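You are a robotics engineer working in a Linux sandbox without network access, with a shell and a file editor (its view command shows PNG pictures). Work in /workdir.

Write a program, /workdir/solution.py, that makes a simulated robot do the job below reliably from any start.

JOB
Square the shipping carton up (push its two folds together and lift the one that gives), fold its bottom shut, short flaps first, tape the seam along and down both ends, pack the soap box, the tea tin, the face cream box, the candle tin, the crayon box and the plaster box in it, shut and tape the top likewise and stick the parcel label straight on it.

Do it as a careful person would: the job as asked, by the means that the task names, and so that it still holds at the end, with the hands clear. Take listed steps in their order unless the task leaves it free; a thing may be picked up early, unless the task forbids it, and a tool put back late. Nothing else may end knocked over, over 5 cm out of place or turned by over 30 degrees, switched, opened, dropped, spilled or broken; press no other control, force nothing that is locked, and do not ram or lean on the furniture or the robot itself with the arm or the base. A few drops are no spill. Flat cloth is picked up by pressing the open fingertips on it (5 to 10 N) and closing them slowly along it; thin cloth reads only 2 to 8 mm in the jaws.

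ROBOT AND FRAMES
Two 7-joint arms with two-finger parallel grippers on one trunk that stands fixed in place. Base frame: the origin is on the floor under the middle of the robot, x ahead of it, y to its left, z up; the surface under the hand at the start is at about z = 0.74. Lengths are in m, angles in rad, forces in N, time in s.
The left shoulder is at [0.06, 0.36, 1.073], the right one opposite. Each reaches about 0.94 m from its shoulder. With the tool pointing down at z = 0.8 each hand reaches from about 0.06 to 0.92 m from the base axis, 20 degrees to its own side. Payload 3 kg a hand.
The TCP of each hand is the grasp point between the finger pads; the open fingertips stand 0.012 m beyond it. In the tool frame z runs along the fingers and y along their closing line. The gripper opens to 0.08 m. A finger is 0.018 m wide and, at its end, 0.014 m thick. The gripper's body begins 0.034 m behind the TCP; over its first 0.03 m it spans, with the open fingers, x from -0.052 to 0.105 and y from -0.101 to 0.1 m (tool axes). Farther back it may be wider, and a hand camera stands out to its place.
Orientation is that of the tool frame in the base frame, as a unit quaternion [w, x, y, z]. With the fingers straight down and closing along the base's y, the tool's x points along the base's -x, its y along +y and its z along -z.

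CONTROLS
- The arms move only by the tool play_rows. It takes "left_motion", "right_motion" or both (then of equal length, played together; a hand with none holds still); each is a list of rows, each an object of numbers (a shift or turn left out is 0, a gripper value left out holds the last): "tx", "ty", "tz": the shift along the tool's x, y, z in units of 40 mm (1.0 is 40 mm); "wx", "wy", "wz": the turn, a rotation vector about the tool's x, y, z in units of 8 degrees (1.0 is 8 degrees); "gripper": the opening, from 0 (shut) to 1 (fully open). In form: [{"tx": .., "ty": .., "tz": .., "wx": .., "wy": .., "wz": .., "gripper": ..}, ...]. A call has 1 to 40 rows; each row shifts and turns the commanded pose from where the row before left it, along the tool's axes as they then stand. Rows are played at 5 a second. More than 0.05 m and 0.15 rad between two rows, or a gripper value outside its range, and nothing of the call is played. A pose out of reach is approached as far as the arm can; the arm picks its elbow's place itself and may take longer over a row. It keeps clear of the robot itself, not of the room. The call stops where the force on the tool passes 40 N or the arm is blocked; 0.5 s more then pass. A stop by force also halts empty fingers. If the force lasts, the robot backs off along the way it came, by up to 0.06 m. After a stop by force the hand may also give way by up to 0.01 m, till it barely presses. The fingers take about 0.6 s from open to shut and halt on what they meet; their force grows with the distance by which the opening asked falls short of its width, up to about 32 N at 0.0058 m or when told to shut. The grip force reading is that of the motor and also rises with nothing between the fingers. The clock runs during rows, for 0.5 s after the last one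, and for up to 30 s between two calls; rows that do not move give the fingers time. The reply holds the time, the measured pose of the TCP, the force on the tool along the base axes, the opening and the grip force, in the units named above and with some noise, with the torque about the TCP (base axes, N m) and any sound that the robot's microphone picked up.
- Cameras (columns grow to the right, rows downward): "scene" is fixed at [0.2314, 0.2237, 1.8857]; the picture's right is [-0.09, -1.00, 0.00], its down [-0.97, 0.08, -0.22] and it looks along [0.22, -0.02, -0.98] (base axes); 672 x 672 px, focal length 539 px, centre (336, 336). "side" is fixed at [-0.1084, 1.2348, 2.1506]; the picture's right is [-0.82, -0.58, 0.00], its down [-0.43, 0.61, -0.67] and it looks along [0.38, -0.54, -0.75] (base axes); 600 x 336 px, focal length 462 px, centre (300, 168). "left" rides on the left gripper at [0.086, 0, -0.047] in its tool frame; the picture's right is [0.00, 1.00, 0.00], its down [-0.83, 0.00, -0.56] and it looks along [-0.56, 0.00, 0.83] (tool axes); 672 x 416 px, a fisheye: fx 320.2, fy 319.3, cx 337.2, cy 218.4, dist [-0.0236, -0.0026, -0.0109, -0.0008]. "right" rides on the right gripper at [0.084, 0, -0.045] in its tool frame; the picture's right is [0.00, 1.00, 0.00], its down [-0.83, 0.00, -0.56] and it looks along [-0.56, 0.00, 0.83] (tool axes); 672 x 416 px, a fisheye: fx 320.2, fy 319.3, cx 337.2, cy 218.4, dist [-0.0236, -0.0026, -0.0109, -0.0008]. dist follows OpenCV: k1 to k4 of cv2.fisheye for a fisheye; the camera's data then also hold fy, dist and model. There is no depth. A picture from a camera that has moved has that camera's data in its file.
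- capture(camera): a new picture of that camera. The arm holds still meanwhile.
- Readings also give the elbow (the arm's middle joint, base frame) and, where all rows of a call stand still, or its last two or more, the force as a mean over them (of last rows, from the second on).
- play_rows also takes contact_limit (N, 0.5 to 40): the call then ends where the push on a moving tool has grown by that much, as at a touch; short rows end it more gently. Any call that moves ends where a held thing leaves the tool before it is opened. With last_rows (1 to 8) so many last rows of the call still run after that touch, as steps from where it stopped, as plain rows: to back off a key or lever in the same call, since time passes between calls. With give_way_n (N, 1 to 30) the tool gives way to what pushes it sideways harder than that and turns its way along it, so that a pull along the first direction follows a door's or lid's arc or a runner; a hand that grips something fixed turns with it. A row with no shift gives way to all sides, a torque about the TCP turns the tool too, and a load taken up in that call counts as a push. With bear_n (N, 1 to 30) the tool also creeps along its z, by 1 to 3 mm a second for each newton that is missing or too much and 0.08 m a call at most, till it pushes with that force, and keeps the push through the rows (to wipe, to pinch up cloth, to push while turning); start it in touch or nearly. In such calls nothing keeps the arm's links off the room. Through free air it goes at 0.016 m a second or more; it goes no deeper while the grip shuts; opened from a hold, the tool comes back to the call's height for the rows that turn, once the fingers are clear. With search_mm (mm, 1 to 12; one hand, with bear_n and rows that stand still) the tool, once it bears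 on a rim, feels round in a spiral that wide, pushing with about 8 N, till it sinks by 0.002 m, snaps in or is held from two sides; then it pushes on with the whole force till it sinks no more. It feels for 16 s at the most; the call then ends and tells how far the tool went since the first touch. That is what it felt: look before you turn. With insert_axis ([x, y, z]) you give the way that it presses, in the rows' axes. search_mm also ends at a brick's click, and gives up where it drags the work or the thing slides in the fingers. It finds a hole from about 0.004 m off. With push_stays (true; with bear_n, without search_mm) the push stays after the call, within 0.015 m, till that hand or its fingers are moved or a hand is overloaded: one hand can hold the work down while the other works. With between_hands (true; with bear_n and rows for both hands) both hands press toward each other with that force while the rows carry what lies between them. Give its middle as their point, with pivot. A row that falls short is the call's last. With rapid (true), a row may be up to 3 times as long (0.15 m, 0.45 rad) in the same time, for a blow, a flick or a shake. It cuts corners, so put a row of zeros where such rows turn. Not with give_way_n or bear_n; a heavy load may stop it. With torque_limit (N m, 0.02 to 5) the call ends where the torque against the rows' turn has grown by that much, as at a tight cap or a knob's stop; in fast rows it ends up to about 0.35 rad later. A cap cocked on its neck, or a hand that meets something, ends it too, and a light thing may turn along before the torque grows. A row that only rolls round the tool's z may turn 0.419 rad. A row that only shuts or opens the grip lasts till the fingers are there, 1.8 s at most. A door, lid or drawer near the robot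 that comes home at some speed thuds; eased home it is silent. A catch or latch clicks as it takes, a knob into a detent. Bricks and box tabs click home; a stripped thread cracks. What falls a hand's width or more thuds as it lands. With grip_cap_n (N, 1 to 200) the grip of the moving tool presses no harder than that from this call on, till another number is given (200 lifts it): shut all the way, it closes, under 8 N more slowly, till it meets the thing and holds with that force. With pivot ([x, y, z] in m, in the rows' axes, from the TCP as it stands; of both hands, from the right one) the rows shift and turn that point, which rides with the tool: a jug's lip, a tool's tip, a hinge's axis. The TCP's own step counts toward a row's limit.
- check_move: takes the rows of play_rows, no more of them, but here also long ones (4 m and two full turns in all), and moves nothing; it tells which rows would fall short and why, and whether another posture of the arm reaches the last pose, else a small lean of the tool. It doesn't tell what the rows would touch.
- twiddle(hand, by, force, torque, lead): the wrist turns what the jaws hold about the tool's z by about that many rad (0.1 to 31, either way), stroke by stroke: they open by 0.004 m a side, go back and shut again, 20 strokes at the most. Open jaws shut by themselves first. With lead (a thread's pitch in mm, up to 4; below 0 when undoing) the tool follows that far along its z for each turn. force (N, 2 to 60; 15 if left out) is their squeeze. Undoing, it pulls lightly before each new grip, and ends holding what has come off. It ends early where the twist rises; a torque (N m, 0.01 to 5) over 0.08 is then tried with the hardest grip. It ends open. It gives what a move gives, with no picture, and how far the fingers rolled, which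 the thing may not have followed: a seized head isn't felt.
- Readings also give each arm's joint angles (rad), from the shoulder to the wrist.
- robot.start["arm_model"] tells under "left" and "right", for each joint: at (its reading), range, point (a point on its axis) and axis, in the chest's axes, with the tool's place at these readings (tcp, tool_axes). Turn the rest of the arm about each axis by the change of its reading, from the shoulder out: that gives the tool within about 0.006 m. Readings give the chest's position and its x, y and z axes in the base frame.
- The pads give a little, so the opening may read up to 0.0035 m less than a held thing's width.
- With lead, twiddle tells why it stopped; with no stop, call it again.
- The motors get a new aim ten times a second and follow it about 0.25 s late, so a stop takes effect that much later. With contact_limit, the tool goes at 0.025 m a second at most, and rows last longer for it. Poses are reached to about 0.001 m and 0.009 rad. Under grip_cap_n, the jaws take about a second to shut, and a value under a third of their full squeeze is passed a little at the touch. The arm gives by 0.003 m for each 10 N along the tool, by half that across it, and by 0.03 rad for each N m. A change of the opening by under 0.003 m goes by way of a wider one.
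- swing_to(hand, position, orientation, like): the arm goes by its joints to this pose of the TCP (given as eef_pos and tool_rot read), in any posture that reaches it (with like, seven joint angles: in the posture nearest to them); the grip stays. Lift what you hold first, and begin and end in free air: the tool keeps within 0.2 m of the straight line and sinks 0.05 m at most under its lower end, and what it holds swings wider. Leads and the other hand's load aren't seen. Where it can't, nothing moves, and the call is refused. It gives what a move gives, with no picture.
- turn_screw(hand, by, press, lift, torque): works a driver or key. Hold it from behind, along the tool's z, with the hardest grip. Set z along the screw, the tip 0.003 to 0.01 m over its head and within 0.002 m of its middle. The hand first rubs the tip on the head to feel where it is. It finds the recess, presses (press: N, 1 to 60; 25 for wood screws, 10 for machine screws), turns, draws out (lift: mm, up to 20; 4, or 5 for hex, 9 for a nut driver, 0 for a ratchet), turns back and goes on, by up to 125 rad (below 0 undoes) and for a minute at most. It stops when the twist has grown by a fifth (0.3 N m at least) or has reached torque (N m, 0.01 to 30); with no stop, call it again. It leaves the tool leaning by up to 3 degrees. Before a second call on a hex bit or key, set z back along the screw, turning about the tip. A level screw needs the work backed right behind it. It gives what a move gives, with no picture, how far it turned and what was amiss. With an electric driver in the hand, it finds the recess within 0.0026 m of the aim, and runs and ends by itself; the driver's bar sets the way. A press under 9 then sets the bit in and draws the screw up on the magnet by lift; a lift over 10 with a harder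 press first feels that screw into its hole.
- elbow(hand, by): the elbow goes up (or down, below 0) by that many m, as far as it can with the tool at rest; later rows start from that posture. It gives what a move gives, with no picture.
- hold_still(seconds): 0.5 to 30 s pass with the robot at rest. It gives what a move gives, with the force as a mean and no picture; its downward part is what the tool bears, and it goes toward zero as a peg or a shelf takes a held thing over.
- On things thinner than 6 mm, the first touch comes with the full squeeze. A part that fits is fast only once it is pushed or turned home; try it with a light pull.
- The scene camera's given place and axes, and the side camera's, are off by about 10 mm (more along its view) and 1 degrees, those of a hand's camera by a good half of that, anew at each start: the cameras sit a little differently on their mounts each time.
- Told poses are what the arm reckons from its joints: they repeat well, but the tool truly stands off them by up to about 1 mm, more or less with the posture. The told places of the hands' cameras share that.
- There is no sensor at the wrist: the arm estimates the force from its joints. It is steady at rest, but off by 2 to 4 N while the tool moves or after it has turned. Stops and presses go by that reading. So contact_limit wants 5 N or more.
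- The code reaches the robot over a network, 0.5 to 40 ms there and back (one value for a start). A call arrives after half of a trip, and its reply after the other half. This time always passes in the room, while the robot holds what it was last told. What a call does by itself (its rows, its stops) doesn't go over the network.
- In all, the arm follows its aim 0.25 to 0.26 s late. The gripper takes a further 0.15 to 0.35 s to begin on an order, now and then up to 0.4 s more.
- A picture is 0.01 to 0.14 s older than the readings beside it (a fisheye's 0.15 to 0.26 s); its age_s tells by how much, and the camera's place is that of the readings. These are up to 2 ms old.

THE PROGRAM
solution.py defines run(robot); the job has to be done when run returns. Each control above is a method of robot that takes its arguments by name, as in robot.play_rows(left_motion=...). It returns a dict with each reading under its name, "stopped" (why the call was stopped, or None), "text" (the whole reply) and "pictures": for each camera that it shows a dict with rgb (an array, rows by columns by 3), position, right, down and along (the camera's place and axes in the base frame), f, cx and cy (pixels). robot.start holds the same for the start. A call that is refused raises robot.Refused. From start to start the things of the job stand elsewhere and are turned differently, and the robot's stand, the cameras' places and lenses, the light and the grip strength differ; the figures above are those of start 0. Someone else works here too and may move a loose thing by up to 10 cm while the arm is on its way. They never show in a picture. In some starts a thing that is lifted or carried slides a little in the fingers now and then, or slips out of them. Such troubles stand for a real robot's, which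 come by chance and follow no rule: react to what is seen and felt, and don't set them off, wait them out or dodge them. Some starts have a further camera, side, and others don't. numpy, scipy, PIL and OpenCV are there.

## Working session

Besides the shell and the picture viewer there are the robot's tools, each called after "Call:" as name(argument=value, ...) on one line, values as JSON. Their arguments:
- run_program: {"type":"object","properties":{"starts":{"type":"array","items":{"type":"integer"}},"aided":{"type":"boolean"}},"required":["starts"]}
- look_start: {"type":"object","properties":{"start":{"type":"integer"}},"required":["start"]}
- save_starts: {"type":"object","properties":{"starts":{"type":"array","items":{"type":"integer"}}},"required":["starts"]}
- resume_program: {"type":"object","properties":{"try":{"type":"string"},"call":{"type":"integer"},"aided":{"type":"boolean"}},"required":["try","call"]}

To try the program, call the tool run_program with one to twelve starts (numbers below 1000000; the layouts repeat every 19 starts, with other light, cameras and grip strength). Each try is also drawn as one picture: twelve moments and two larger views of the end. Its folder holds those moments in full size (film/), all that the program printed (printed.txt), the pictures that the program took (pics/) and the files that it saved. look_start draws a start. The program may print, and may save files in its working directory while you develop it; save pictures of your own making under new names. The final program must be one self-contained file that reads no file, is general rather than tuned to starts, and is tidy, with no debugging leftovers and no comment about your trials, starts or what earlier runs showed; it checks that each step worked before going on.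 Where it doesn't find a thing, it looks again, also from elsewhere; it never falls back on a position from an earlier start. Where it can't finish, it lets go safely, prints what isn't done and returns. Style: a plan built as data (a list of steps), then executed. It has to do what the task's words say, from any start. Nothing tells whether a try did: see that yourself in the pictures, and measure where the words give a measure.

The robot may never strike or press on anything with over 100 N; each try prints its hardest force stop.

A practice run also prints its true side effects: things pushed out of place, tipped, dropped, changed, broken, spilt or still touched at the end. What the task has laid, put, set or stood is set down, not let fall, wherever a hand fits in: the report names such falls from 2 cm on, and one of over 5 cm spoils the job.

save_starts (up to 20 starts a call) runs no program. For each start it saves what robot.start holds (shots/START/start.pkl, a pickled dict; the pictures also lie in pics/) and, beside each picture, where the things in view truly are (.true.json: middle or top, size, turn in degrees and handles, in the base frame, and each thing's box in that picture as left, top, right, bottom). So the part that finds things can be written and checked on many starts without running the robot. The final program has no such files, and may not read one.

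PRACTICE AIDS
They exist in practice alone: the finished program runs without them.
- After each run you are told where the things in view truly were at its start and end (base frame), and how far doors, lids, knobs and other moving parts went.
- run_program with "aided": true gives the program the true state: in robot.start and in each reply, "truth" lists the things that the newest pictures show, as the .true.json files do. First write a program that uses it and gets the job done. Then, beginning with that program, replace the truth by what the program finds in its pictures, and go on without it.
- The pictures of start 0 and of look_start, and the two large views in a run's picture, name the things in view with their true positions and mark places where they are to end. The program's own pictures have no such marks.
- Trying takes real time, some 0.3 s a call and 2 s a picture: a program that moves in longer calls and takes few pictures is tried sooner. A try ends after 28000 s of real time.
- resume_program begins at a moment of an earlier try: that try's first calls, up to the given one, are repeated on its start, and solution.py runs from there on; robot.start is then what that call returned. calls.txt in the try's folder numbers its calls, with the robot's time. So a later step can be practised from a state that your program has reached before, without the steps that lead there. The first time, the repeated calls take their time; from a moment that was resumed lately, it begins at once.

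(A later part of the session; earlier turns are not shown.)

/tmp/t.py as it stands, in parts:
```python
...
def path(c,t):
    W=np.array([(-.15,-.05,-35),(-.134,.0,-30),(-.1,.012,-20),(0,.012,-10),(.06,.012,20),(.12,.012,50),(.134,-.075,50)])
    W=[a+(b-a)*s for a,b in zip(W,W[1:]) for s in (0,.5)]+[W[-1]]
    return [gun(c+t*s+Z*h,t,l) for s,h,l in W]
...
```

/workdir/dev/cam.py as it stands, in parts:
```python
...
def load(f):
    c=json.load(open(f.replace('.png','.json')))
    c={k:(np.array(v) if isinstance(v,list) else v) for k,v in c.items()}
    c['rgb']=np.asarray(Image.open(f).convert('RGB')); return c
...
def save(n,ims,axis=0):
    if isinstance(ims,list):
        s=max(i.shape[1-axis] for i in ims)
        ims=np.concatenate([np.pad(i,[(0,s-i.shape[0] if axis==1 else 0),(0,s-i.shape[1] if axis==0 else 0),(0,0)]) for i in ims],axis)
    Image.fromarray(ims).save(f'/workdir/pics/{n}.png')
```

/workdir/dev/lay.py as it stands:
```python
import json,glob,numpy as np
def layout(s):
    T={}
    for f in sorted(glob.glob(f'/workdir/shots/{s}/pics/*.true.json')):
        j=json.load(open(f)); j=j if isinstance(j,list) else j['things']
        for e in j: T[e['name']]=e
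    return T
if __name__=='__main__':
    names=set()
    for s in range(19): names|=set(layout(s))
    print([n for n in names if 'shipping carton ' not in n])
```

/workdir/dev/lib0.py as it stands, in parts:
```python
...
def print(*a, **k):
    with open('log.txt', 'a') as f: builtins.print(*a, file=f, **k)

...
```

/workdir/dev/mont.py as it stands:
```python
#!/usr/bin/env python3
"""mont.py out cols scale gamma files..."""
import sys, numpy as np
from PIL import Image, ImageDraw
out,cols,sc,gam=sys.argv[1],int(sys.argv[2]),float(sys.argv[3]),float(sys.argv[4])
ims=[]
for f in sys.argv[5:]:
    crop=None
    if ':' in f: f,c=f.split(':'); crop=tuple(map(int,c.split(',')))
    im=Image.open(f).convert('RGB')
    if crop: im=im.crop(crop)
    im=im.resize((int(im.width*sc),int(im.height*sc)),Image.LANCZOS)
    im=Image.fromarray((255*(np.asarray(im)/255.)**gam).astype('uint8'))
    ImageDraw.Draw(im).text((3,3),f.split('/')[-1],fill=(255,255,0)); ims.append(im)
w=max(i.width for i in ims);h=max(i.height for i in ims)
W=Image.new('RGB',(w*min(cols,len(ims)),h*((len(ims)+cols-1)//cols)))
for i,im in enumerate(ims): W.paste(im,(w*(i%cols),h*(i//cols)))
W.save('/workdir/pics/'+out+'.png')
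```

```bash
cd /workdir/dev; for f in e5 e6 e7 e8 e9 e10 e11 e12 e13 e14; do echo "### $f"; cat $f.py; done; cat /tmp/t.py; nproc; free -g
```

```text
### e5
def run(robot):
    g = Rig(robot)
    ll, lh, rl, rh = 10, .0035, 0, 0.003
    C, e = flat_pose(g); n = np.cross(Z, e)
    def PL(s, h, ll=10): return pose(C + e * s + Z * h, turn(n, -ll) @ frame(-Z, -e)) @ pose([0.009, 0, -0.012])
    def PR(s, h, rl=-5): return pose(C + e * s + Z * h, turn(n, rl) @ frame(-Z, -e)) @ pose([-0.009, 0, -0.012])
    g.move(left=PL(-0.128, 0.06), right=PR(0.298, 0.06), grip={'left': 0.03, 'right': 0.03})
    g.move(left=PL(-0.128, lh), right=PR(0.298, rh), speed=0.1); g.say()
    f0 = g.force('left') - g.force('right')
    def sq(): return -(g.force('left') - g.force('right') - f0) @ e / 2
    def rep(tag):
        T = truth(g, f"{tag} sq={sq():.1f}")
        return T['C left wall']['now'] if 'C left wall' in T else 180 - T['C back wall']['now']
    g.move(left=PL(-0.116, lh), right=PR(0.286, rh), speed=0.02); rep('touch')
    g.move(left=PL(-0.111, lh), right=PR(0.281, rh + 0.02), speed=0.02); a = rep('lift')
    def arc(a, x=0): return PR(0.12 + 0.17 * math.cos(rad(a)) + 0.0035 * math.sin(rad(a)) + x, 0.0095 + 0.17 * (math.sin(rad(a)) - math.sin(rad(2))), -np.interp(a, [0, 40], [5, 17])) @ pose([0, 0, 0.007])
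    prev = 9
    for a, x in ((20, -.007), (30, -.004), (40, 0), (50, .002), (60, .002), (60, .006), (55, .008), (50, .008), (45, .008), (40, .008), (35, .008), (30, .008), (25, .008), (40, .002), (60, .002), (70, .002), (75, .002), (80, .002), (85, .002), (90, .002)):
        g.move(right=[arc(b, x) for b in np.linspace(prev, a, 4)[1:]], speed=0.08); prev = a
        rep(f'arc {a} {x}')
        if sq() > 22: break
    g.shot('scene'); g.shot('side')
### e6
def run(robot):
    g = Rig(robot); truth(g, 'start')
    C, e = flat_pose(g); e = -Y; n = np.cross(Z, e)
    a0 = wall(g)
    H = C + e * 0.12 + Z * 0.0035
    edge = (g.at('right') @ A(.009, 0, .012, 1))[:3]
    v = edge - H; v -= n * (v @ n); print(v)
    R = g.aim['right'][:3, :3]
    def arc(a, d): return pose(H + turn(n, a0 - a) @ (v - unit(v) * d), turn(n, min(12, (a - a0) * .3)) @ R) @ pose([-.009, 0, -.012])
    L0 = g.aim['left']
    g.move(right=[arc(a0 + 4, .008), arc(a0 + 12, .010)], left=[shift(L0, -e * .003), shift(L0, -e * .02)], speed=.04); truth(g, 'a')
    g.move(left=shift(L0, -e * .05 + Z * .1)); truth(g, 'left off')
    g.move(left=shift(L0, -e * .25 + Z * .25))
    prev = a0 + 12
    for a in (130, 145, 160, 168, 168, 160, 150, 140, 130, 120, 110, 100, 90):
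        g.move(right=[arc(b, .010) for b in np.linspace(prev, a, 4)[1:]], speed=0.08); prev = a
        truth(g, f'arc {a:.0f}')
    g.move(right=shift(g.aim['right'], Z * 0.05 + e * .03)); truth(g, 'free')
    for i in range(2): g.still(2); truth(g, 'free')
### e7
def run(robot):
    g = Rig(robot); truth(g, 'start')
    C = A(.546, .28, TABLE); e = -Y; n = np.cross(Z, e); a = rad(wall(g))
    c = C + Z * .002 + .085 * (e * math.cos(a) + Z * math.sin(a))
    # close-ups of the right hand
    P = A(.5, -.05, 1.12)
    g.move(right=shift(g.aim['right'], Z * .1))
    g.move(right=pose(P, DOWN), left=look_pose(A(.48, .2, 1.17), A(.48, -.05, 1.17), Z)); g.say(); g.shot('left')
    g.move(right=pose(P, turn(Z, 90) @ DOWN)); g.say(); g.shot('left')
    g.move(right=pose(P + A(0, .03, .05), frame(Y, -X))); g.say(); g.shot('left')
    g.move(right=pose(P, DOWN), left=pose([.45, .5, 1.1], DOWN))
    def side(sg, s, phi, beta=50):
        d = turn(e, phi) @ -Z
        z = -sg * e * math.cos(rad(beta)) + d * math.sin(rad(beta))
        return pose(sg * e * s, frame(z, sg * e)) @ pose([.009, 0, -.012])
    def both(c, s, phi): return dict(left=shift(side(-1, s, phi), c), right=shift(side(1, s, phi), c))
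    c1 = c + Z * .01
    g.move(**both(c1 + Z * .15, .15, 45), grip={'left': .05, 'right': .05}); g.say()
    g.move(**both(c1, .14, 45)); g.say(); truth(g, 'beside')
    g.move(**both(c1, .121, 45), speed=.03); truth(g, 'touch')
    g.move(**both(c1, .115, 45), speed=.03); truth(g, 'squeeze'); g.shot('side')
    way = [both(c1 + Z * .09, .115, 45)] + [both(c1 + Z * .09, .115, p) for p in np.linspace(45, -45, 13)[1:]]
    g.move(left=[w['left'] for w in way], right=[w['right'] for w in way]); truth(g, 'turned'); g.say()
    c2 = A(c1[0], c1[1], TABLE + .137)
    g.move(**both(c2, .115, -45), speed=.06); truth(g, 'down'); g.shot('side')
    g.move(**both(c2, .15, -45), speed=.03); T = truth(g, 'free')
    g.move(**both(c2 + Z * .15, .2, 0)); T = truth(g, 'free'); g.shot('side'); g.shot('scene')
    for t in g.last['truth']: print(t)
### e8
def run(robot):
    g = Rig(robot); truth(g, 'start')
    c = A(.539, .266, .923); e = turn(Z, -89) @ X; n = np.cross(Z, e)
    R = frame(-Z, -n)
    def P(sg, a, r=.042, back=0):
        d = Z * math.cos(rad(a)) - sg * e * math.sin(rad(a)); o = sg * e * math.cos(rad(a)) + Z * math.sin(rad(a))
        p = c + sg * e * (.122 + back) + d * r + o * .002
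        return pose(p + sg * e * (.054 if a <= 90 else .04) + Z * .012, R)
    def arc(a, b, **k):
        al = np.linspace(a, b, int(abs(a - b) / 10) + 2)[1:]
        r = lambda a: np.interp(a, [0, 60, 90, 135], [.05, .04, .032, .04])
        g.move(left=[P(-1, t, r(t)) for t in al], right=[P(1, t, r(t)) for t in al], speed=.1); truth(g, f'arc {b}')
    g.swing('right', shift(P(1, 0, back=.03), Z * .1), like=[.9, .3, 0, 1.7, 0, 1.2, .9]); g.say()
    g.move(left=P(-1, 0, .05, .01), right=P(1, 0, .05, .01), grip={'left': .08, 'right': .08}); g.say(); truth(g)
    prev = 0
    for a in (20, 45, 0, 70, 90, 70, 50, 30, 10, 90, 'w', 70, 50, 30, 10, 90, 110, 130, 110, 90, 60, 30):
        if a == 'w':
            for i in range(3): g.still(1.5); truth(g, 'hold')
        else: arc(prev, a); prev = a
    g.shot('side')
### e9
def run(robot):
    g = Rig(robot); truth(g, 'start')
    c = A(.539, .266, .923); e = turn(Z, -89) @ X; n = np.cross(Z, e)
    R = frame(-Z, -n)
    def P(sg, a, back=0, up=0):
        r = np.interp(a, [0, 60, 90, 135], [.05, .04, .032, .04])
        d = Z * math.cos(rad(a)) - sg * e * math.sin(rad(a)); o = sg * e * math.cos(rad(a)) + Z * math.sin(rad(a))
        p = c + sg * e * (.122 + back) + d * r + o * .002
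        return pose(p + sg * e * (.054 if a <= 90 else .04) + Z * (.012 + up), R)
    g.swing('right', P(1, 0, .03, .1), like=[.9, .3, 0, 1.7, 0, 1.2, .9])
    both(g, P, [(0, .015, .06), (0, .015)], grip={'left': .08, 'right': .08}); truth(g)
    both(g, P, np.linspace(0, 130, 11), speed=.1); g.still(1); truth(g, 'in')
    both(g, P, [110, 90, 70, (70, 0, .1)]); truth(g, 'out')
    pin = pose(c - n * .087 + Z * .07, frame(-Z, e))
    g.move(left=shift(pin, Z * .05), right=pose([.55, -.15, 1.1], DOWN), grip={'left': .03, 'right': .05})
    g.move(left=pin); print(g.grip('left', 0, grip_cap_n=200))
    c1 = A(.58, .12, .927)
    g.move(left=[pose(c + (c1 - c) * A(s, s, 0), turn(Z, -91 * s)) @ pose(-c) @ pin for s in np.linspace(0, 1, 14)[1:]]); truth(g, 'turned')
    g.grip('left', .05); truth(g, 'free')
    T = thing(g, 'shipping carton inside'); print(T)
    c = A(*T['top'][:2], .927)
    def Q(sg, a, back=0, up=0):
        r = np.interp(a, [0, 60, 90], [.06, .045, .04])
        d = Z * math.cos(rad(a)) + sg * Y * math.sin(rad(a)); o = -sg * Y * math.cos(rad(a)) + Z * math.sin(rad(a))
        return shift(side(-Y, sg, .087 + back, 0, 55), c + d * r + o * .002 + Z * up)
    g.move(left=shift(g.aim['left'], Z * .05))
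    both(g, Q, [(0, .03, .06), (0, .015)]); g.say()
    both(g, Q, np.linspace(0, 40, 5), speed=.1); truth(g, 'long')
    both(g, Q, [50, 60, 70], speed=.1); truth(g, 'long')
    both(g, Q, [80, 90, 95], speed=.1); truth(g, 'long'); g.still(1); g.say(); g.shot('side')
    both(g, Q, [70, 50, 35, (35, .02, .06)]); truth(g, 'long free')
    H = pose(c - X * .06 + Z * .014, DOWN)
    G = pose([.598, -.175, .769]) @ GRIP
    g.move(left=shift(H, Z * .08), right=shift(G, Z * .15), grip={'left': .06, 'right': .04})
    g.move(left=shift(H, Z * .004), right=G, speed=.08); truth(g, 'hold')
    g.move(left=shift(H, Z * -.002), speed=.03); truth(g, 'hold')
    g.move(left=shift(H, Z * -.007), speed=.03); truth(g, 'hold'); g.say()
    print(g.grip('right', 0)); print(thing(g, 'blue tape gun'))
    g.move(right=shift(G, Z * .12)); print(thing(g, 'blue tape gun')); g.shot('right')
    S = gun(c + X * (.124 + .012 + .02) - Z * .05, -X, 0)
    g.move(right=[shift(S, A(-.05, -.2, .15)), shift(S, Z * .12), S]); g.say(); print(thing(g, 'blue tape gun'), (S @ inv(GRIP))[:3, 3]); g.shot('right'); g.shot('side'); g.shot('scene'); g.shot('left')
### e10
def main(robot):
    g = Rig(robot); truth(g, 'start')
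    c = A(.582, .12, .927)
    def Q(sg, a, back=0, up=0):
        dx = -.058 if sg > 0 else .01
        r = np.interp(a, [0, 10, 45, 45.01, 90], [.085, .084, .084, .071, .045])
        d = Z * math.cos(rad(a)) + sg * Y * math.sin(rad(a)); o = -sg * Y * math.cos(rad(a)) + Z * math.sin(rad(a))
        return pose(c - sg * Y * (.087 + back) + d * r + o * .002 + Z * up + X * dx, turn(X, 45 * sg) @ DOWN) @ pose([0, sg * .013 * (a > 45), -.012])
    K = pose(c - Y * .01 - Z * .002, turn(X, -35) @ frame(-Z, -Y)) @ pose([.009, 0, -.012])
    g.move(left=shift(g.aim['left'], Z * .06))
    g.move(left=shift(K, Z * .11 - Y * .01), right=Q(1, 0, .04, .06), grip={'left': .08, 'right': 0}); g.say()
    g.move(left=[shift(K, Z * .03 - Y * .01), K], right=Q(1, 0, .012, .012), speed=.1); g.say(); truth(g, 'pinned'); g.shot('side')
    for b in ((0, 5, 10), (15, 20), (30, 40, 45)):
        g.move(right=[Q(1, a) for a in b], speed=.08); truth(g, 'long')
    g.say(); g.shot('side')
    g.move(left=[shift(K, Z * .03 + Y * .01), shift(K, Z * .12 + Y * .03)]); truth(g, 'left off')
    g.move(left=[Q(-1, 0, .04, .06), Q(-1, 0, .012, .012)], grip={'left': 0}); g.move(right=[Q(1, a) for a in (50, 60, 70, 80, 92)], speed=.08); truth(g, 'right flat')
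    for b in ((0, 5, 10), (20, 30, 40, 50), (60, 70, 80, 92)):
        g.move(left=[Q(-1, a) for a in b], speed=.08); truth(g, 'long')
    g.still(1); g.say(); g.shot('side')
    g.move(left=shift(g.aim['left'], Z * .1), right=shift(g.aim['right'], Z * .1), speed=.08); truth(g, 'long free')
    H = pose(c - X * .06 + Z * .014, DOWN)
    G = pose([.504, -.192, .769]) @ GRIP
    g.move(left=shift(g.aim['left'], Z * .02), right=shift(G, Z * .25), grip={'left': .06, 'right': .04})
    g.move(left=shift(H, Z * .08), right=shift(G, Z * .08))
    g.move(left=shift(H, Z * .004), right=shift(G, Z * .002), speed=.08); truth(g, 'hold')
    g.move(left=shift(H, Z * -.002), right=G, speed=.03); truth(g, 'hold')
    g.move(left=shift(H, Z * -.006), speed=.03); truth(g, 'hold'); g.say()
    print(g.grip('right', 0)); print(thing(g, 'blue tape gun'))
    g.move(right=shift(G, Z * .12)); print(thing(g, 'blue tape gun')); g.shot('right')
    S = gun(c + X * (.124 + .012 + .02) - Z * .05, -X, 0)
    g.move(right=[shift(S, A(-.05, -.2, .15)), shift(S, Z * .12), S]); g.say(); print(thing(g, 'blue tape gun'), (S @ inv(GRIP))[:3, 3]); g.shot('right'); g.shot('side'); g.shot('scene'); g.shot('left')
### e11
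GRIP = pose([.045, 0, -.016], turn(Y, -3) @ DOWN)
def main(robot):
    g = Rig(robot); truth(g, 'start')
    g.aim['left'] = pose([.522, .12, .935], DOWN)
    g.aim['right'] = pose([.771, .136, 1.067], frame(Y, Z))
    c = A(.582, .106, .929); t = turn(Z, 173) @ X
    def P(s, h, lam=0): return gun(c + t * s + Z * h, t, lam)
    def rep(tag):
        truth(g, tag); e = thing(g, 'blue tape gun')
        print('    roller', np.round(((g.at('right') @ inv(GRIP) @ A(.235, -.033, 0, 1))[:3] - c) @ np.column_stack([t, np.cross(Z, t), Z]), 4), 'M', g.last['right_torque'], e and (e['centre'], e['tilt']), [x for x in g.last['truth'] if 'tape' in x['name'] and 'gun' not in x['name']])
    g.move(right=P(-.146, -.05)); rep('near')
    for s in (-.138, -.134, -.130):
        g.move(right=P(s, -.05), speed=.03); rep(f'wall {s}')
    g.shot('side')
    for h in (-.035, -.02, 0):
        g.move(right=P(-.130, h), speed=.05); rep(f'up {h}')
    g.move(right=[P(-.127, .006, -5), P(-.122, .009, -12)], speed=.05); rep('corner')
    g.move(right=P(-.10, .008, -25), speed=.06); rep('top')
    for s in (-.08, -.05, -.02):
        g.move(right=P(s, .008, -25), speed=.06); rep(f'top {s}')
    g.say(); g.shot('side'); g.shot('scene')
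    g.move(left=shift(g.aim['left'], Z * .06), speed=.06); rep('left up')
    g.move(left=look_pose(c + A(.02, .2, .15), c + A(.06, 0, 0), Z)); rep('look'); g.shot('left')
### e12
GRIP = pose([.045, 0, -.016], turn(Y, -3) @ DOWN)
def main(robot):
    g = Rig(robot); truth(g, 'start')
    c = A(.582, .106, .929); t = turn(Z, 173) @ X; r = np.cross(Z, t)
    def P(s, h, lam=0): return gun(c + t * s + Z * h, t, lam)
    def B(s, h, lam): return P(s, h, lam) @ inv(GRIP) @ pose([.235 - .2255, -.033 + .006, 0]) @ GRIP
    g.aim['right'] = P(-.02, .008, -25)
    def rep(tag):
        truth(g, tag); e = thing(g, 'blue tape gun')
        print('    roller', np.round(((g.at('right') @ inv(GRIP) @ A(.235, -.033, 0, 1))[:3] - c) @ np.column_stack([t, r, Z]), 4), 'M', g.last['right_torque'], e and (e['centre'], e['tilt']))
    H = shift(side(r, -1, .065, 0, 45), c) @ pose([-.018, 0, 0])
    g.move(left=[shift(H, Z * .04), shift(H, Z * -.004)], grip={'left': .08}); rep('hold'); g.say()
    g.move(right=[P(-.02 + .138 * k, .008, -25 + 75 * k) for k in np.linspace(0, 1, 19)[1:]], speed=.15); rep('end')
    g.move(right=[P(.126, .007, 55), P(.131, .0, 58)], speed=.05); rep('corner')
    for h in (-.025, -.055):
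        g.move(right=P(.132, h, 58), speed=.05); rep(f'down {h}')
    g.say(); g.shot('side')
    for lam in (45, 38, 31, 24):
        g.move(right=B(.120, -.032, lam), speed=.05, spin=.3); rep(f'cut {lam}')
    g.move(right=B(.120, -.04, 24), speed=.05); rep('push')
    g.move(right=B(.16, -.04, 30), speed=.05); rep('away'); g.shot('side')
    g.move(left=shift(H, Z * .08))
    g.move(left=look_pose(c + A(-.2, .2, .08), c + A(-.13, 0, -.03), Z)); rep('look'); g.shot('left')
    g.move(left=[shift(H, Z * .12 + Y * .1), look_pose(c + A(.22, .16, .09), c + A(.12, 0, -.03), Z)]); rep('look'); g.shot('left')
### e13
GRIP = pose([.045, 0, -.016], turn(Y, -3) @ DOWN)
def main(robot):
    g = Rig(robot); truth(g, 'start')
    g.aim['left'] = pose([.522, .12, .935], DOWN)
    g.aim['right'] = pose([.771, .136, 1.067], frame(Y, Z))
    c = A(.582, .106, .929); t = turn(Z, 173) @ X
    def P(s, h, lam=0): return gun(c + t * s + Z * h, t, lam)
    def rep(tag):
        print(tag, np.round(((g.at('right') @ inv(GRIP) @ A(.235, -.033, 0, 1))[:3] - c) @ np.column_stack([t, np.cross(Z, t), Z]), 4), 'F', g.force('right'), 'M', g.last['right_torque'], [l for l in g.last['text'].split('\n') if 'heard' in l])
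        return 'rip' in g.last['text'].split('heard')[-1] and 'heard' in g.last['text']
    for lam, s in ((-20, -.130), (-35, -.130), (-35, -.127), (-50, -.130), (-50, -.128)):
        g.move(right=P(-.15, -.065, lam)); rep('near')
        g.move(right=P(s, -.065, lam), speed=.04); rep(f'wall {lam} {s}')
        g.move(right=P(s, -.012, lam), speed=.06)
        if rep('up'): break
        g.move(right=P(-.15, -.012, lam))
    print({k: v for k, v in g.last.items() if k not in ('truth', 'pictures')})
    g.shot('side')
### e14
def main(robot):
    g = Rig(robot)
    L = A(.632, -.33, .815); d = X
    def rep(tag): print(tag, g.last['t'], g.force('right'), g.force('left'), g.last['right_opening'], thing(g, 'parcel label'), [l for l in g.last['text'].split('\n') if 'heard' in l])
    g.move(left=look_pose(A(.70, .14, 1.0), A(.9, .1, .86), Z), right=pose([.5, -.33, 1.0], DOWN)); g.shot('left')
    def H(p, rho=38): return pose(p, frame(d * math.cos(rad(rho)) - Z * math.sin(rad(rho)), np.cross(d, Z)))
    P = H(L - d * .050)
    g.move(right=[shift(P, -d * .04 + Z * .05), shift(P, -d * .03 + Z * .003)], left=look_pose(L + A(-.05, .25, .15), L + A(-.03, 0, .02), Z), grip={'right': .036}); g.say()
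    g.move(right=shift(P, Z * .003 - d * .004), speed=.05); rep('at'); g.shot('left'); g.shot('right')
    g.grip('right', 0); rep('shut'); g.shot('left')
    for k in (.02, .05, .11):
        g.move(right=shift(P, -d * k + Z * (.003 + k * .15)), speed=.06); rep(f'pull {k}')
    g.shot('left'); g.shot('right')
    # on to the flat carton
    B = A(.489, .04, .7535); d = Y
    g.move(left=look_pose(B + A(.2, .15, .12), B + A(0, -.03, .02), Z), right=H(B - d * .05 + Z * .15)); rep('over'); g.shot('left')
    g.move(right=H(B - d * .05 + Z * .04, 50), speed=.08); rep('low'); g.shot('left')
import sys; sys.path.insert(0,'/workdir/dev')
import lib0
from lib0 import *; from builtins import print
import kin
for h in HANDS:
    T=kin.frames(h,A(.5,.4,.2,1.8,1.8,1,.5))[7];S=kin.allik(h,T).reshape(-1,7);S=S[~np.isnan(S).any(1)]
    print(len(S),max(np.abs(kin.frames(h,q)[7]-T).max() for q in S))
def path(c,t):
    W=np.array([(-.15,-.05,-35),(-.134,.0,-30),(-.1,.012,-20),(0,.012,-10),(.06,.012,20),(.12,.012,50),(.134,-.075,50)])
    W=[a+(b-a)*s for a,b in zip(W,W[1:]) for s in (0,.5)]+[W[-1]]
    return [gun(c+t*s+Z*h,t,l) for s,h,l in W]
def test(h,c,t):
    prev=None
    for T in path(c,t):
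        Q=kin.allik(h,T,120).reshape(-1,7);Q=Q[~np.isnan(Q).any(1)]
        if not len(Q): return -1
        m=np.minimum(np.minimum(Q-kin.LO,kin.HI-Q)[:,:6].min(1),Q[:,3]-.7);m=np.minimum(m,1.45-abs(Q[:,1]));Q,m=Q[m>0],m[m>0]
        if not len(Q): return -1
        if prev is not None:
            D=np.abs(Q[:,None,:6]-prev[0][None,:,:6]).max(2)<.5
            m=np.minimum(m,np.where(D,prev[1][None],-.5).max(1))
        prev=Q,m
    return m.max()
PS=(-90,-70,-50,-35,-20,0,20,45)
for tilt in (0,25):
  lib0.GRIP=pose([.045,0,-.016 if tilt==0 else -.002],turn(Y,-tilt)@DOWN)
  for cx in (.35,.46,.57):
    print('tilt',tilt,'cx',cx,' psi=',PS)
    for cy in (-.05,.05,.15,.25):
        print('%5.2f:'%cy,*[ '%5.2f'%min(test('right',A(cx,cy,z),turn(Z,180+p)@X) for z in (.929,.844)) for p in PS],flush=True)
2
               total        used        free      shared  buff/cache   available
Mem:               3           0           3           0           0           3
Swap:              0           0           0
```

View /workdir/start0/pics/000_scene.png

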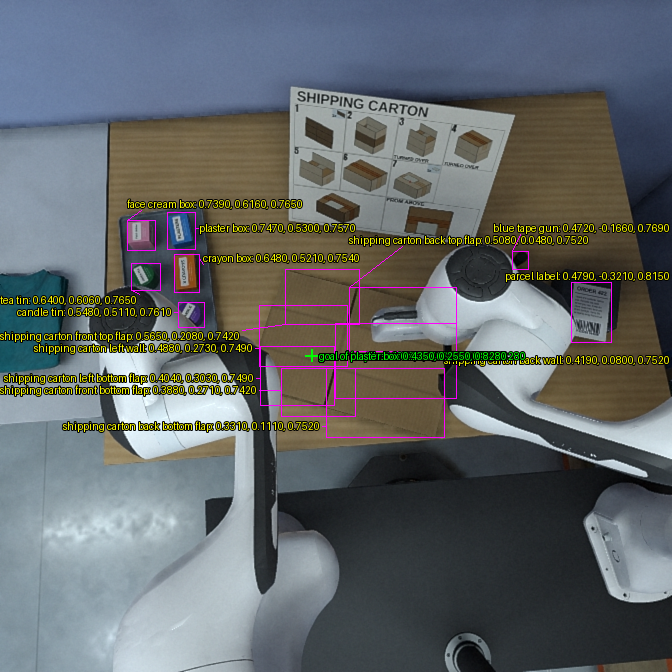

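View /workdir/start0/pics/000_side.png

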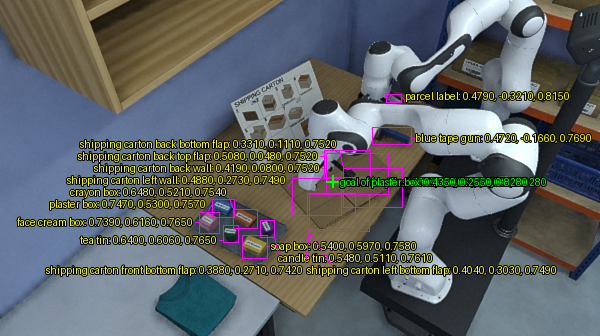

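```bash
cd /workdir/dev; python3 lay.py; cat > /tmp/l.py <<'E'
import sys; sys.path.insert(0,'/workdir/dev')
from lay import *
T=layout(13)
for n,e in T.items():
    if 'shipping carton ' not in n or 'inside' in n or 'back' in n: print(e)
for s in range(19):
    T=layout(s)
    c=T.get('shipping carton'); g=T.get('blue tape gun'); l=T.get('parcel label')
    it=np.array([T[n].get('centre',T[n].get('top')) for n in T if n.endswith((' box',' tin'))])
    print(s,'C',c and (c.get('centre',c.get('top'))[:2],c['yaw']),'G',g and (g['handles'][0][:2],g['yaw']),'L',l and (l.get('centre',l.get('top'))[:2],l['yaw']),'items',len(it),it.min(0)[:2],it.max(0)[:2])
E
python3 /tmp/l.py; ls /workdir/pics | head -80
```

```text
['face cream box', 'soap box', 'carton leaflet', 'blue tape gun', 'picking tray', 'shipping carton', 'tea tin', 'crayon box', 'plaster box', 'parcel label', 'candle tin', 'label feeder']
{'name': 'shipping carton', 'centre': [0.583, 0.21, 0.742], 'size': [0.24, 0.101, 0.004], 'yaw': -90.0, 'tilt': 0, 'foot_top_z': [0.74, 0.743]}
{'name': 'soap box', 'centre': [0.805, 0.63, 0.758], 'size': [0.075, 0.048, 0.028], 'yaw': -57.0, 'tilt': 0, 'foot_top_z': [0.744, 0.772], 'box': [229, 266, 259, 304]}
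{'name': 'shipping carton inside', 'top': [0.538, 0.21, 0.828], 'size': [0.228, 0.158], 'yaw': -90.0}
{'name': 'tea tin', 'centre': [0.855, 0.544, 0.765], 'size': [0.05, 0.05, 0.042], 'yaw': -40.0, 'tilt': 0, 'foot_top_z': [0.744, 0.786], 'box': [220, 238, 241, 261]}
{'name': 'face cream box', 'centre': [0.905, 0.457, 0.765], 'size': [0.048, 0.048, 0.042], 'yaw': -64.0, 'tilt': 0, 'foot_top_z': [0.744, 0.786], 'box': [208, 206, 231, 232]}
{'name': 'candle tin', 'centre': [0.731, 0.587, 0.761], 'size': [0.052, 0.052, 0.034], 'yaw': -95.0, 'tilt': 0, 'foot_top_z': [0.744, 0.778], 'box': [265, 258, 285, 282]}
{'name': 'crayon box', 'centre': [0.781, 0.5, 0.754], 'size': [0.078, 0.045, 0.02], 'yaw': -62.0, 'tilt': 0, 'foot_top_z': [0.744, 0.764], 'box': [249, 222, 274, 255]}
{'name': 'plaster box', 'centre': [0.831, 0.414, 0.757], 'size': [0.07, 0.044, 0.026], 'yaw': -56.0, 'tilt': 0, 'foot_top_z': [0.744, 0.77], 'box': [237, 195, 261, 223]}
{'name': 'parcel label', 'centre': [0.632, -0.33, 0.815], 'size': [0.076, 0.114, 0.0], 'yaw': -90.0, 'tilt': 0, 'foot_top_z': [0.814, 0.816], 'box': [313, 36, 342, 49]}
{'name': 'shipping carton back top flap', 'centre': [0.677, 0.04, 0.752], 'handles': [[0.712, 0.04, 0.752]], 'moves': 'turns', 'axis': [0.0, 1.0, 0.0], 'pivot': [0.634, 0.04, 0.752], 'now': 0.0, 'shut_open': [90.0, 0.0], 'box': [295, 96, 324, 147]}
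{'name': 'shipping carton back wall', 'centre': [0.583, 0.04, 0.752], 'moves': 'turns', 'axis': [-1.0, 0.0, 0.0], 'pivot': [0.583, -0.08, 0.75], 'now': 178.0, 'shut_open': [90.0, 0.0], 'box': [320, 97, 351, 150]}
{'name': 'blue tape gun', 'centre': [0.598, -0.175, 0.769], 'size': [0.307, 0.125, 0.058], 'yaw': 0.0, 'tilt': 0, 'foot_top_z': [0.74, 0.798], 'handles': [[0.504, -0.192, 0.769]], 'box': [296, 59, 375, 93]}
{'name': 'shipping carton back bottom flap', 'centre': [0.489, 0.04, 0.752], 'handles': [[0.454, 0.001, 0.752]], 'moves': 'turns', 'axis': [0.0, -1.0, 0.0], 'pivot': [0.532, 0.04, 0.752], 'now': 0.0, 'shut_open': [90.0, 0.0], 'box': [351, 100, 377, 151]}
0 C None G ([0.38, -0.188], 3.0) L ([0.479, -0.321], -106.0) items 6 [0.54  0.511] [0.747 0.616]
1 C ([0.385, 0.177], -75.0) G ([0.371, -0.196], 5.0) L ([0.494, -0.325], -91.0) items 6 [0.418 0.447] [0.602 0.661]
2 C ([0.635, 0.01], -85.0) G None L ([0.625, -0.524], -88.0) items 6 [0.46  0.234] [0.568 0.442]
3 C ([0.599, 0.059], -82.0) G None L ([0.691, -0.48], -80.0) items 6 [0.561 0.279] [0.745 0.493]
4 C ([0.602, 0.167], -97.0) G None L ([0.722, -0.429], -79.0) items 6 [0.665 0.405] [0.875 0.518]
5 C ([0.583, 0.26], -90.0) G ([0.504, -0.142], 0.0) L ([0.632, -0.28], -90.0) items 6 [0.642 0.487] [0.84  0.693]
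6 C ([0.483, 0.16], -90.0) G None L ([0.532, -0.38], -90.0) items 6 [0.446 0.405] [0.656 0.595]
7 C ([0.531, 0.157], -74.0) G ([0.449, -0.22], 1.0) L ([0.61, -0.374], -102.0) items 6 [0.492 0.381] [0.704 0.569]
8 C ([0.512, 0.142], -85.0) G None L ([0.589, -0.378], -85.0) items 6 [0.451 0.385] [0.665 0.516]
9 C ([0.456, 0.243], -77.0) G None L ([0.528, -0.365], -91.0) items 6 [0.59  0.455] [0.802 0.572]
10 C ([0.53, 0.096], -68.0) G None L ([0.575, -0.426], -89.0) items 6 [0.579 0.338] [0.794 0.471]
11 C ([0.617, 0.268], -90.0) G ([0.484, -0.108], -2.0) L ([0.598, -0.27], -105.0) items 6 [0.578 0.5  ] [0.74  0.718]
12 C ([0.573, 0.151], -93.0) G ([0.491, -0.205], -9.0) L ([0.641, -0.369], -101.0) items 6 [0.643 0.378] [0.857 0.505]
13 C ([0.583, 0.21], -90.0) G ([0.504, -0.192], 0.0) L ([0.632, -0.33], -90.0) items 6 [0.731 0.414] [0.905 0.63 ]
14 C ([0.533, 0.26], -90.0) G ([0.454, -0.142], 0.0) L ([0.582, -0.28], -90.0) items 6 [0.436 0.467] [0.626 0.677]
15 C ([0.521, 0.142], -74.0) G None L ([0.532, -0.429], -83.0) items 6 [0.499 0.369] [0.715 0.513]
16 C ([0.383, 0.131], -74.0) G None L ([0.496, -0.378], -83.0) items 6 [0.397 0.394] [0.611 0.52 ]
17 C ([0.579, 0.1], -69.0) G None L ([0.675, -0.432], -85.0) items 6 [0.603 0.372] [0.818 0.552]
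18 C ([0.377, 0.271], -3.0) G ([0.35, -0.179], 3.0) L ([0.474, -0.378], -85.0) items 6 [0.452 0.472] [0.668 0.607]
a.png
b.png
m0.png
m12.png
m18.png
m6.png
```

```bash
cd /workdir; python3 dev/mont.py a 5 0.5 0.7 $(for s in $(seq 0 18); do ls shots/$s/pics/*scene.png; done); ls runs/024_start13 runs/024_start13/pics runs/022_start13/pics runs/023_start13/pics; python3 - <<'E'
import pickle
d=pickle.load(open('/workdir/shots/0/start.pkl','rb'))
print(d.keys()); print(d['arm_model']['right']); print(d['text'][:1500])
E
```

```text
runs/022_start13/pics:
160_side.json
160_side.png
168_side.json
168_side.png
171_left.json
171_left.png
173_left.json
173_left.png

runs/023_start13/pics:
141_side.json
141_side.png

runs/024_start13:
calls.txt
film
film.png
log.txt
pics
printed.txt
solution.py

runs/024_start13/pics:
000_left.json
000_left.png
000_right.json
000_right.png
000_scene.json
000_scene.png
000_side.json
000_side.png
002_left.json
002_left.png
005_side.json
005_side.png
dict_keys(['stopped', 'text', 't', 'left_eef_pos', 'left_tool_rot', 'left_force', 'left_torque', 'left_opening', 'left_gripper_force', 'left_joint angles', 'left_elbow', 'right_eef_pos', 'right_tool_rot', 'right_force', 'right_torque', 'right_opening', 'right_gripper_force', 'right_joint angles', 'right_elbow', 'chest position', 'chest axes', 'pictures', 'arm_model'])
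{'at': [0.78906, 0.00436, 0.08814, 2.11778, -0.00052, 1.01962, 0.87773], 'range': [[-2.86234, 2.86234], [-1.72788, 1.72788], [-2.86234, 2.86234], [0.10472, 3.03687], [-2.86234, 2.86234], [-0.57596, 3.12414], [-3.64774, 2.07694]], 'point': [[0.06, -0.36, 0.0], [0.06, -0.36, 0.0], [0.061, -0.359, 0.316], [0.1137, -0.2956, 0.3156], [0.3504, -0.0108, 0.1848], [0.3504, -0.0108, 0.1848], [0.4066, 0.0569, 0.0778]], 'axis': [[0.0, 0.0, 1.0], [-0.7097, 0.7045, 0.0], [0.0031, 0.0031, 1.0], [-0.769, 0.6392, 0.0004], [0.5444, 0.6552, -0.5238], [-0.7692, 0.639, -0.0001], [-0.0001, -0.0002, -1.0]], 'slides': [False, False, False, False, False, False, False], 'tcp': [0.4066, 0.0569, -0.0222], 'tool_axes': [[-1.0, 0.0002, 0.0001], [0.0002, 1.0, -0.0002], [-0.0001, -0.0002, -1.0]]}
t: 0.0
left_eef_pos: [0.3755, 0.428, 1.0817]
left_tool_rot: [0.0, 0.0, 1.0, 0.0]
left_force: [0.0, 0.0, 0.0]
left_torque: [0.0, 0.0, 0.0]
left_opening: 0.08
left_gripper_force: 0.1
left_joint angles: [-0.195, -0.737, -0.016, 2.707, -0.01, 1.169, -0.202]
left_elbow: [-0.0879, 0.3322, 1.3629]
right_eef_pos: [0.4066, 0.057, 1.0509]
right_tool_rot: [0.0, 0.0, 1.0, 0.0]
right_force: [0.0, 0.0, 0.0]
right_torque: [0.0, 0.0, 0.0]
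right_opening: 0.08
right_gripper_force: 0.1
right_joint angles: [0.789, 0.003, 0.089, 2.117, 0.0, 1.019, 0.878]
right_elbow: [0.1141, -0.296, 1.3888]
chest position: [0.0002, -0.0001, 1.073]
chest axes: [[1.0, 0.0, 0.0], [0.0, 1.0, 0.0], [0.0, 0.0, 1.0]]
```

View /workdir/pics/a.png

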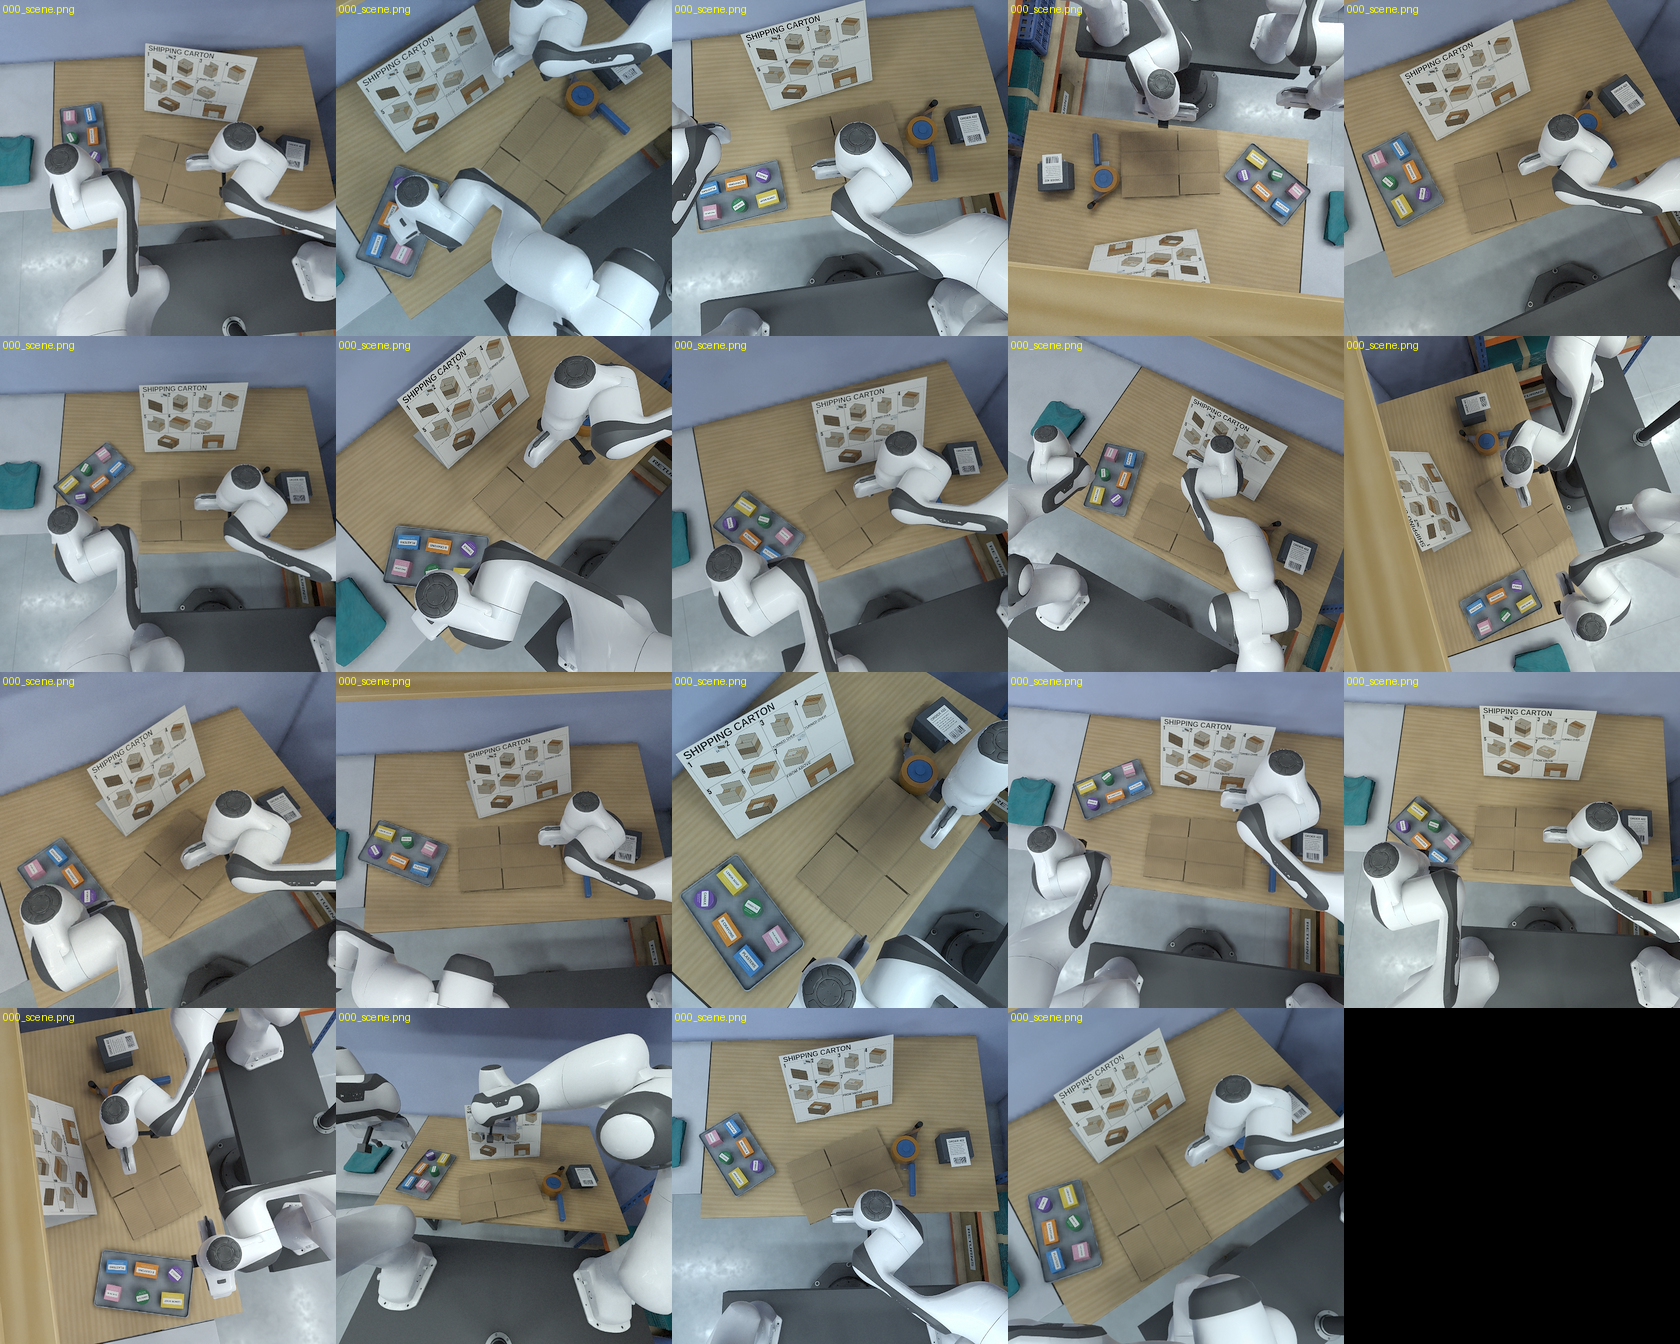

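```bash
cd /workdir; cat dev/e4.py; cut -c1-200 runs/023_start13/log.txt | head -12; python3 - <<'E'
import pickle,sys
sys.path.insert(0,'dev')
from cam import *
P,T=pickle.load(open('runs/005_start1/survey.pkl','rb'))
print({k:v for k,v in P[0].items() if k!='rgb'})
print([k for k in T if 'shipping carton ' not in k])
for k in ('carton leaflet','picking tray','label feeder'): print(T.get(k))
ims=[cv2.resize(p['rgb'],None,fx=.55,fy=.55,interpolation=cv2.INTER_AREA) for p in P]
save('a',[np.hstack(ims[i:i+4]) for i in (0,4,8)])
print(cv2.__version__)
import scipy; print(scipy.__version__, np.__version__, sys.version)
E
```

```text
import pickle
def run(robot):
    g = Rig(robot)
    def P(x, y, z, yaw=0, pitch=0): return pose([x, y, z], turn(Z, yaw) @ turn(Y, pitch) @ DOWN)
    views = [(P(.42, .42, 1.12), P(.42, -.18, 1.12)), (P(.5, .28, 1.05, 45), P(.5, -.32, 1.05, 50)),
             (P(.6, .45, 1.04, 0, 25), P(.6, -.2, 1.04, 0, 25)), (P(.5, .55, 1.05, -50), P(.5, -.02, 1.05, -45)),
             (P(.45, .6, 1.05, 0), P(.52, .08, 1.08, 0, 20))]
    T = {}; out = []
    for l, r in views:
        g.move(left=l, right=r); print(list(g.last['pictures']), len(g.last.get('truth') or []))
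        g.still(); g.say()
        for h in HANDS:
            c = g.shot(h); c['hand'] = h; c['tool'] = g.at(h); out.append(c)
            for e in g.last['truth']: T[e['name']] = e
    pickle.dump((out, T), open('survey.pkl', 'wb'))
start t=162.1 | bbf=90.3 bw=88.1 fbf=90.3 lbf=90 rbf=90 rw=91.9 | ([0.59, 0.192, 0.876], 173.0, 90) | FL=[-0.2 -1.2 15.1] FR=[-0.2  2.9 -8.1]
near [-0.1522 -0.0011 -0.0647] F [ 0.6  2.3 -9.4] M [-0.08, -0.36, 0.09] []
wall -20 -0.13 [-0.1356  0.0003 -0.0653] F [ 4.2  2.6 -8.2] M [0.04, -0.53, 0.36] []
up [-0.1348  0.0001 -0.0126] F [ 2.8  2.7 -9.7] M [0.05, -0.48, 0.0] []
near [-0.1502 -0.0005 -0.0261] F [ 0.   2.6 -9.7] M [0.18, -0.15, 0.18] []
wall -35 -0.13 [-0.1349  0.0005 -0.0328] F [ 4.2  3.1 -8.8] M [0.06, -0.8, 0.28] ['heard: rip']
up [-0.1203  0.0002  0.0204] F [ 0.4  3.5 -9.3] M [0.11, -0.01, 0.0] ['heard: rip']
{'stopped': None, 'text': "t: 170.3\nleft_eef_pos: [0.5227, 0.1198, 0.9404]\nleft_tool_rot: [0.002, 0.001, 1.0, 0.0]\nleft_force: [-2.7, -0.4, 12.5]\nleft_torque: [0.12, -0.15, 0.01]\nleft_opening: 0.
{'position': array([0.3348, 0.4186, 1.1665]), 'right': array([1.e-03, 1.e+00, 4.e-04]), 'down': array([ 0.8282, -0.001 ,  0.5605]), 'along': array([ 5.605e-01, -2.000e-04, -8.282e-01]), 'f': 320.2, 'cx': 337.2, 'cy': 218.4, 'fy': 319.3, 'dist': array([-0.0236, -0.0026, -0.0109, -0.0008]), 'model': 'fisheye', 'age_s': 0.219, 'hand': 'left', 'tool': array([[-1.    ,  0.    ,  0.    ,  0.4199],
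       [ 0.    ,  1.    ,  0.    ,  0.4194],
       [ 0.    ,  0.    , -1.    ,  1.1195],
       [ 0.    ,  0.    ,  0.    ,  1.    ]])}
['shipping carton', 'soap box', 'tea tin', 'face cream box', 'candle tin', 'crayon box', 'plaster box', 'parcel label', 'blue tape gun', 'label feeder', 'picking tray', 'carton leaflet']
{'name': 'carton leaflet', 'centre': [0.802, 0.221, 0.873], 'size': [0.42, 0.193, 0.265], 'yaw': -88.0, 'tilt': 0, 'foot_top_z': [0.74, 1.005]}
{'name': 'picking tray', 'centre': [0.51, 0.554, 0.747], 'size': [0.32, 0.19, 0.014], 'yaw': 124.0, 'tilt': 0, 'foot_top_z': [0.74, 0.754]}
{'name': 'label feeder', 'centre': [0.519, -0.326, 0.777], 'size': [0.12, 0.118, 0.075], 'yaw': -91.0, 'tilt': 0, 'foot_top_z': [0.74, 0.815]}
4.12.0
1.16.1 2.3.5 3.13.15 (main, Aug  5 2026, 12:25:43) [GCC 15.3.0]
```

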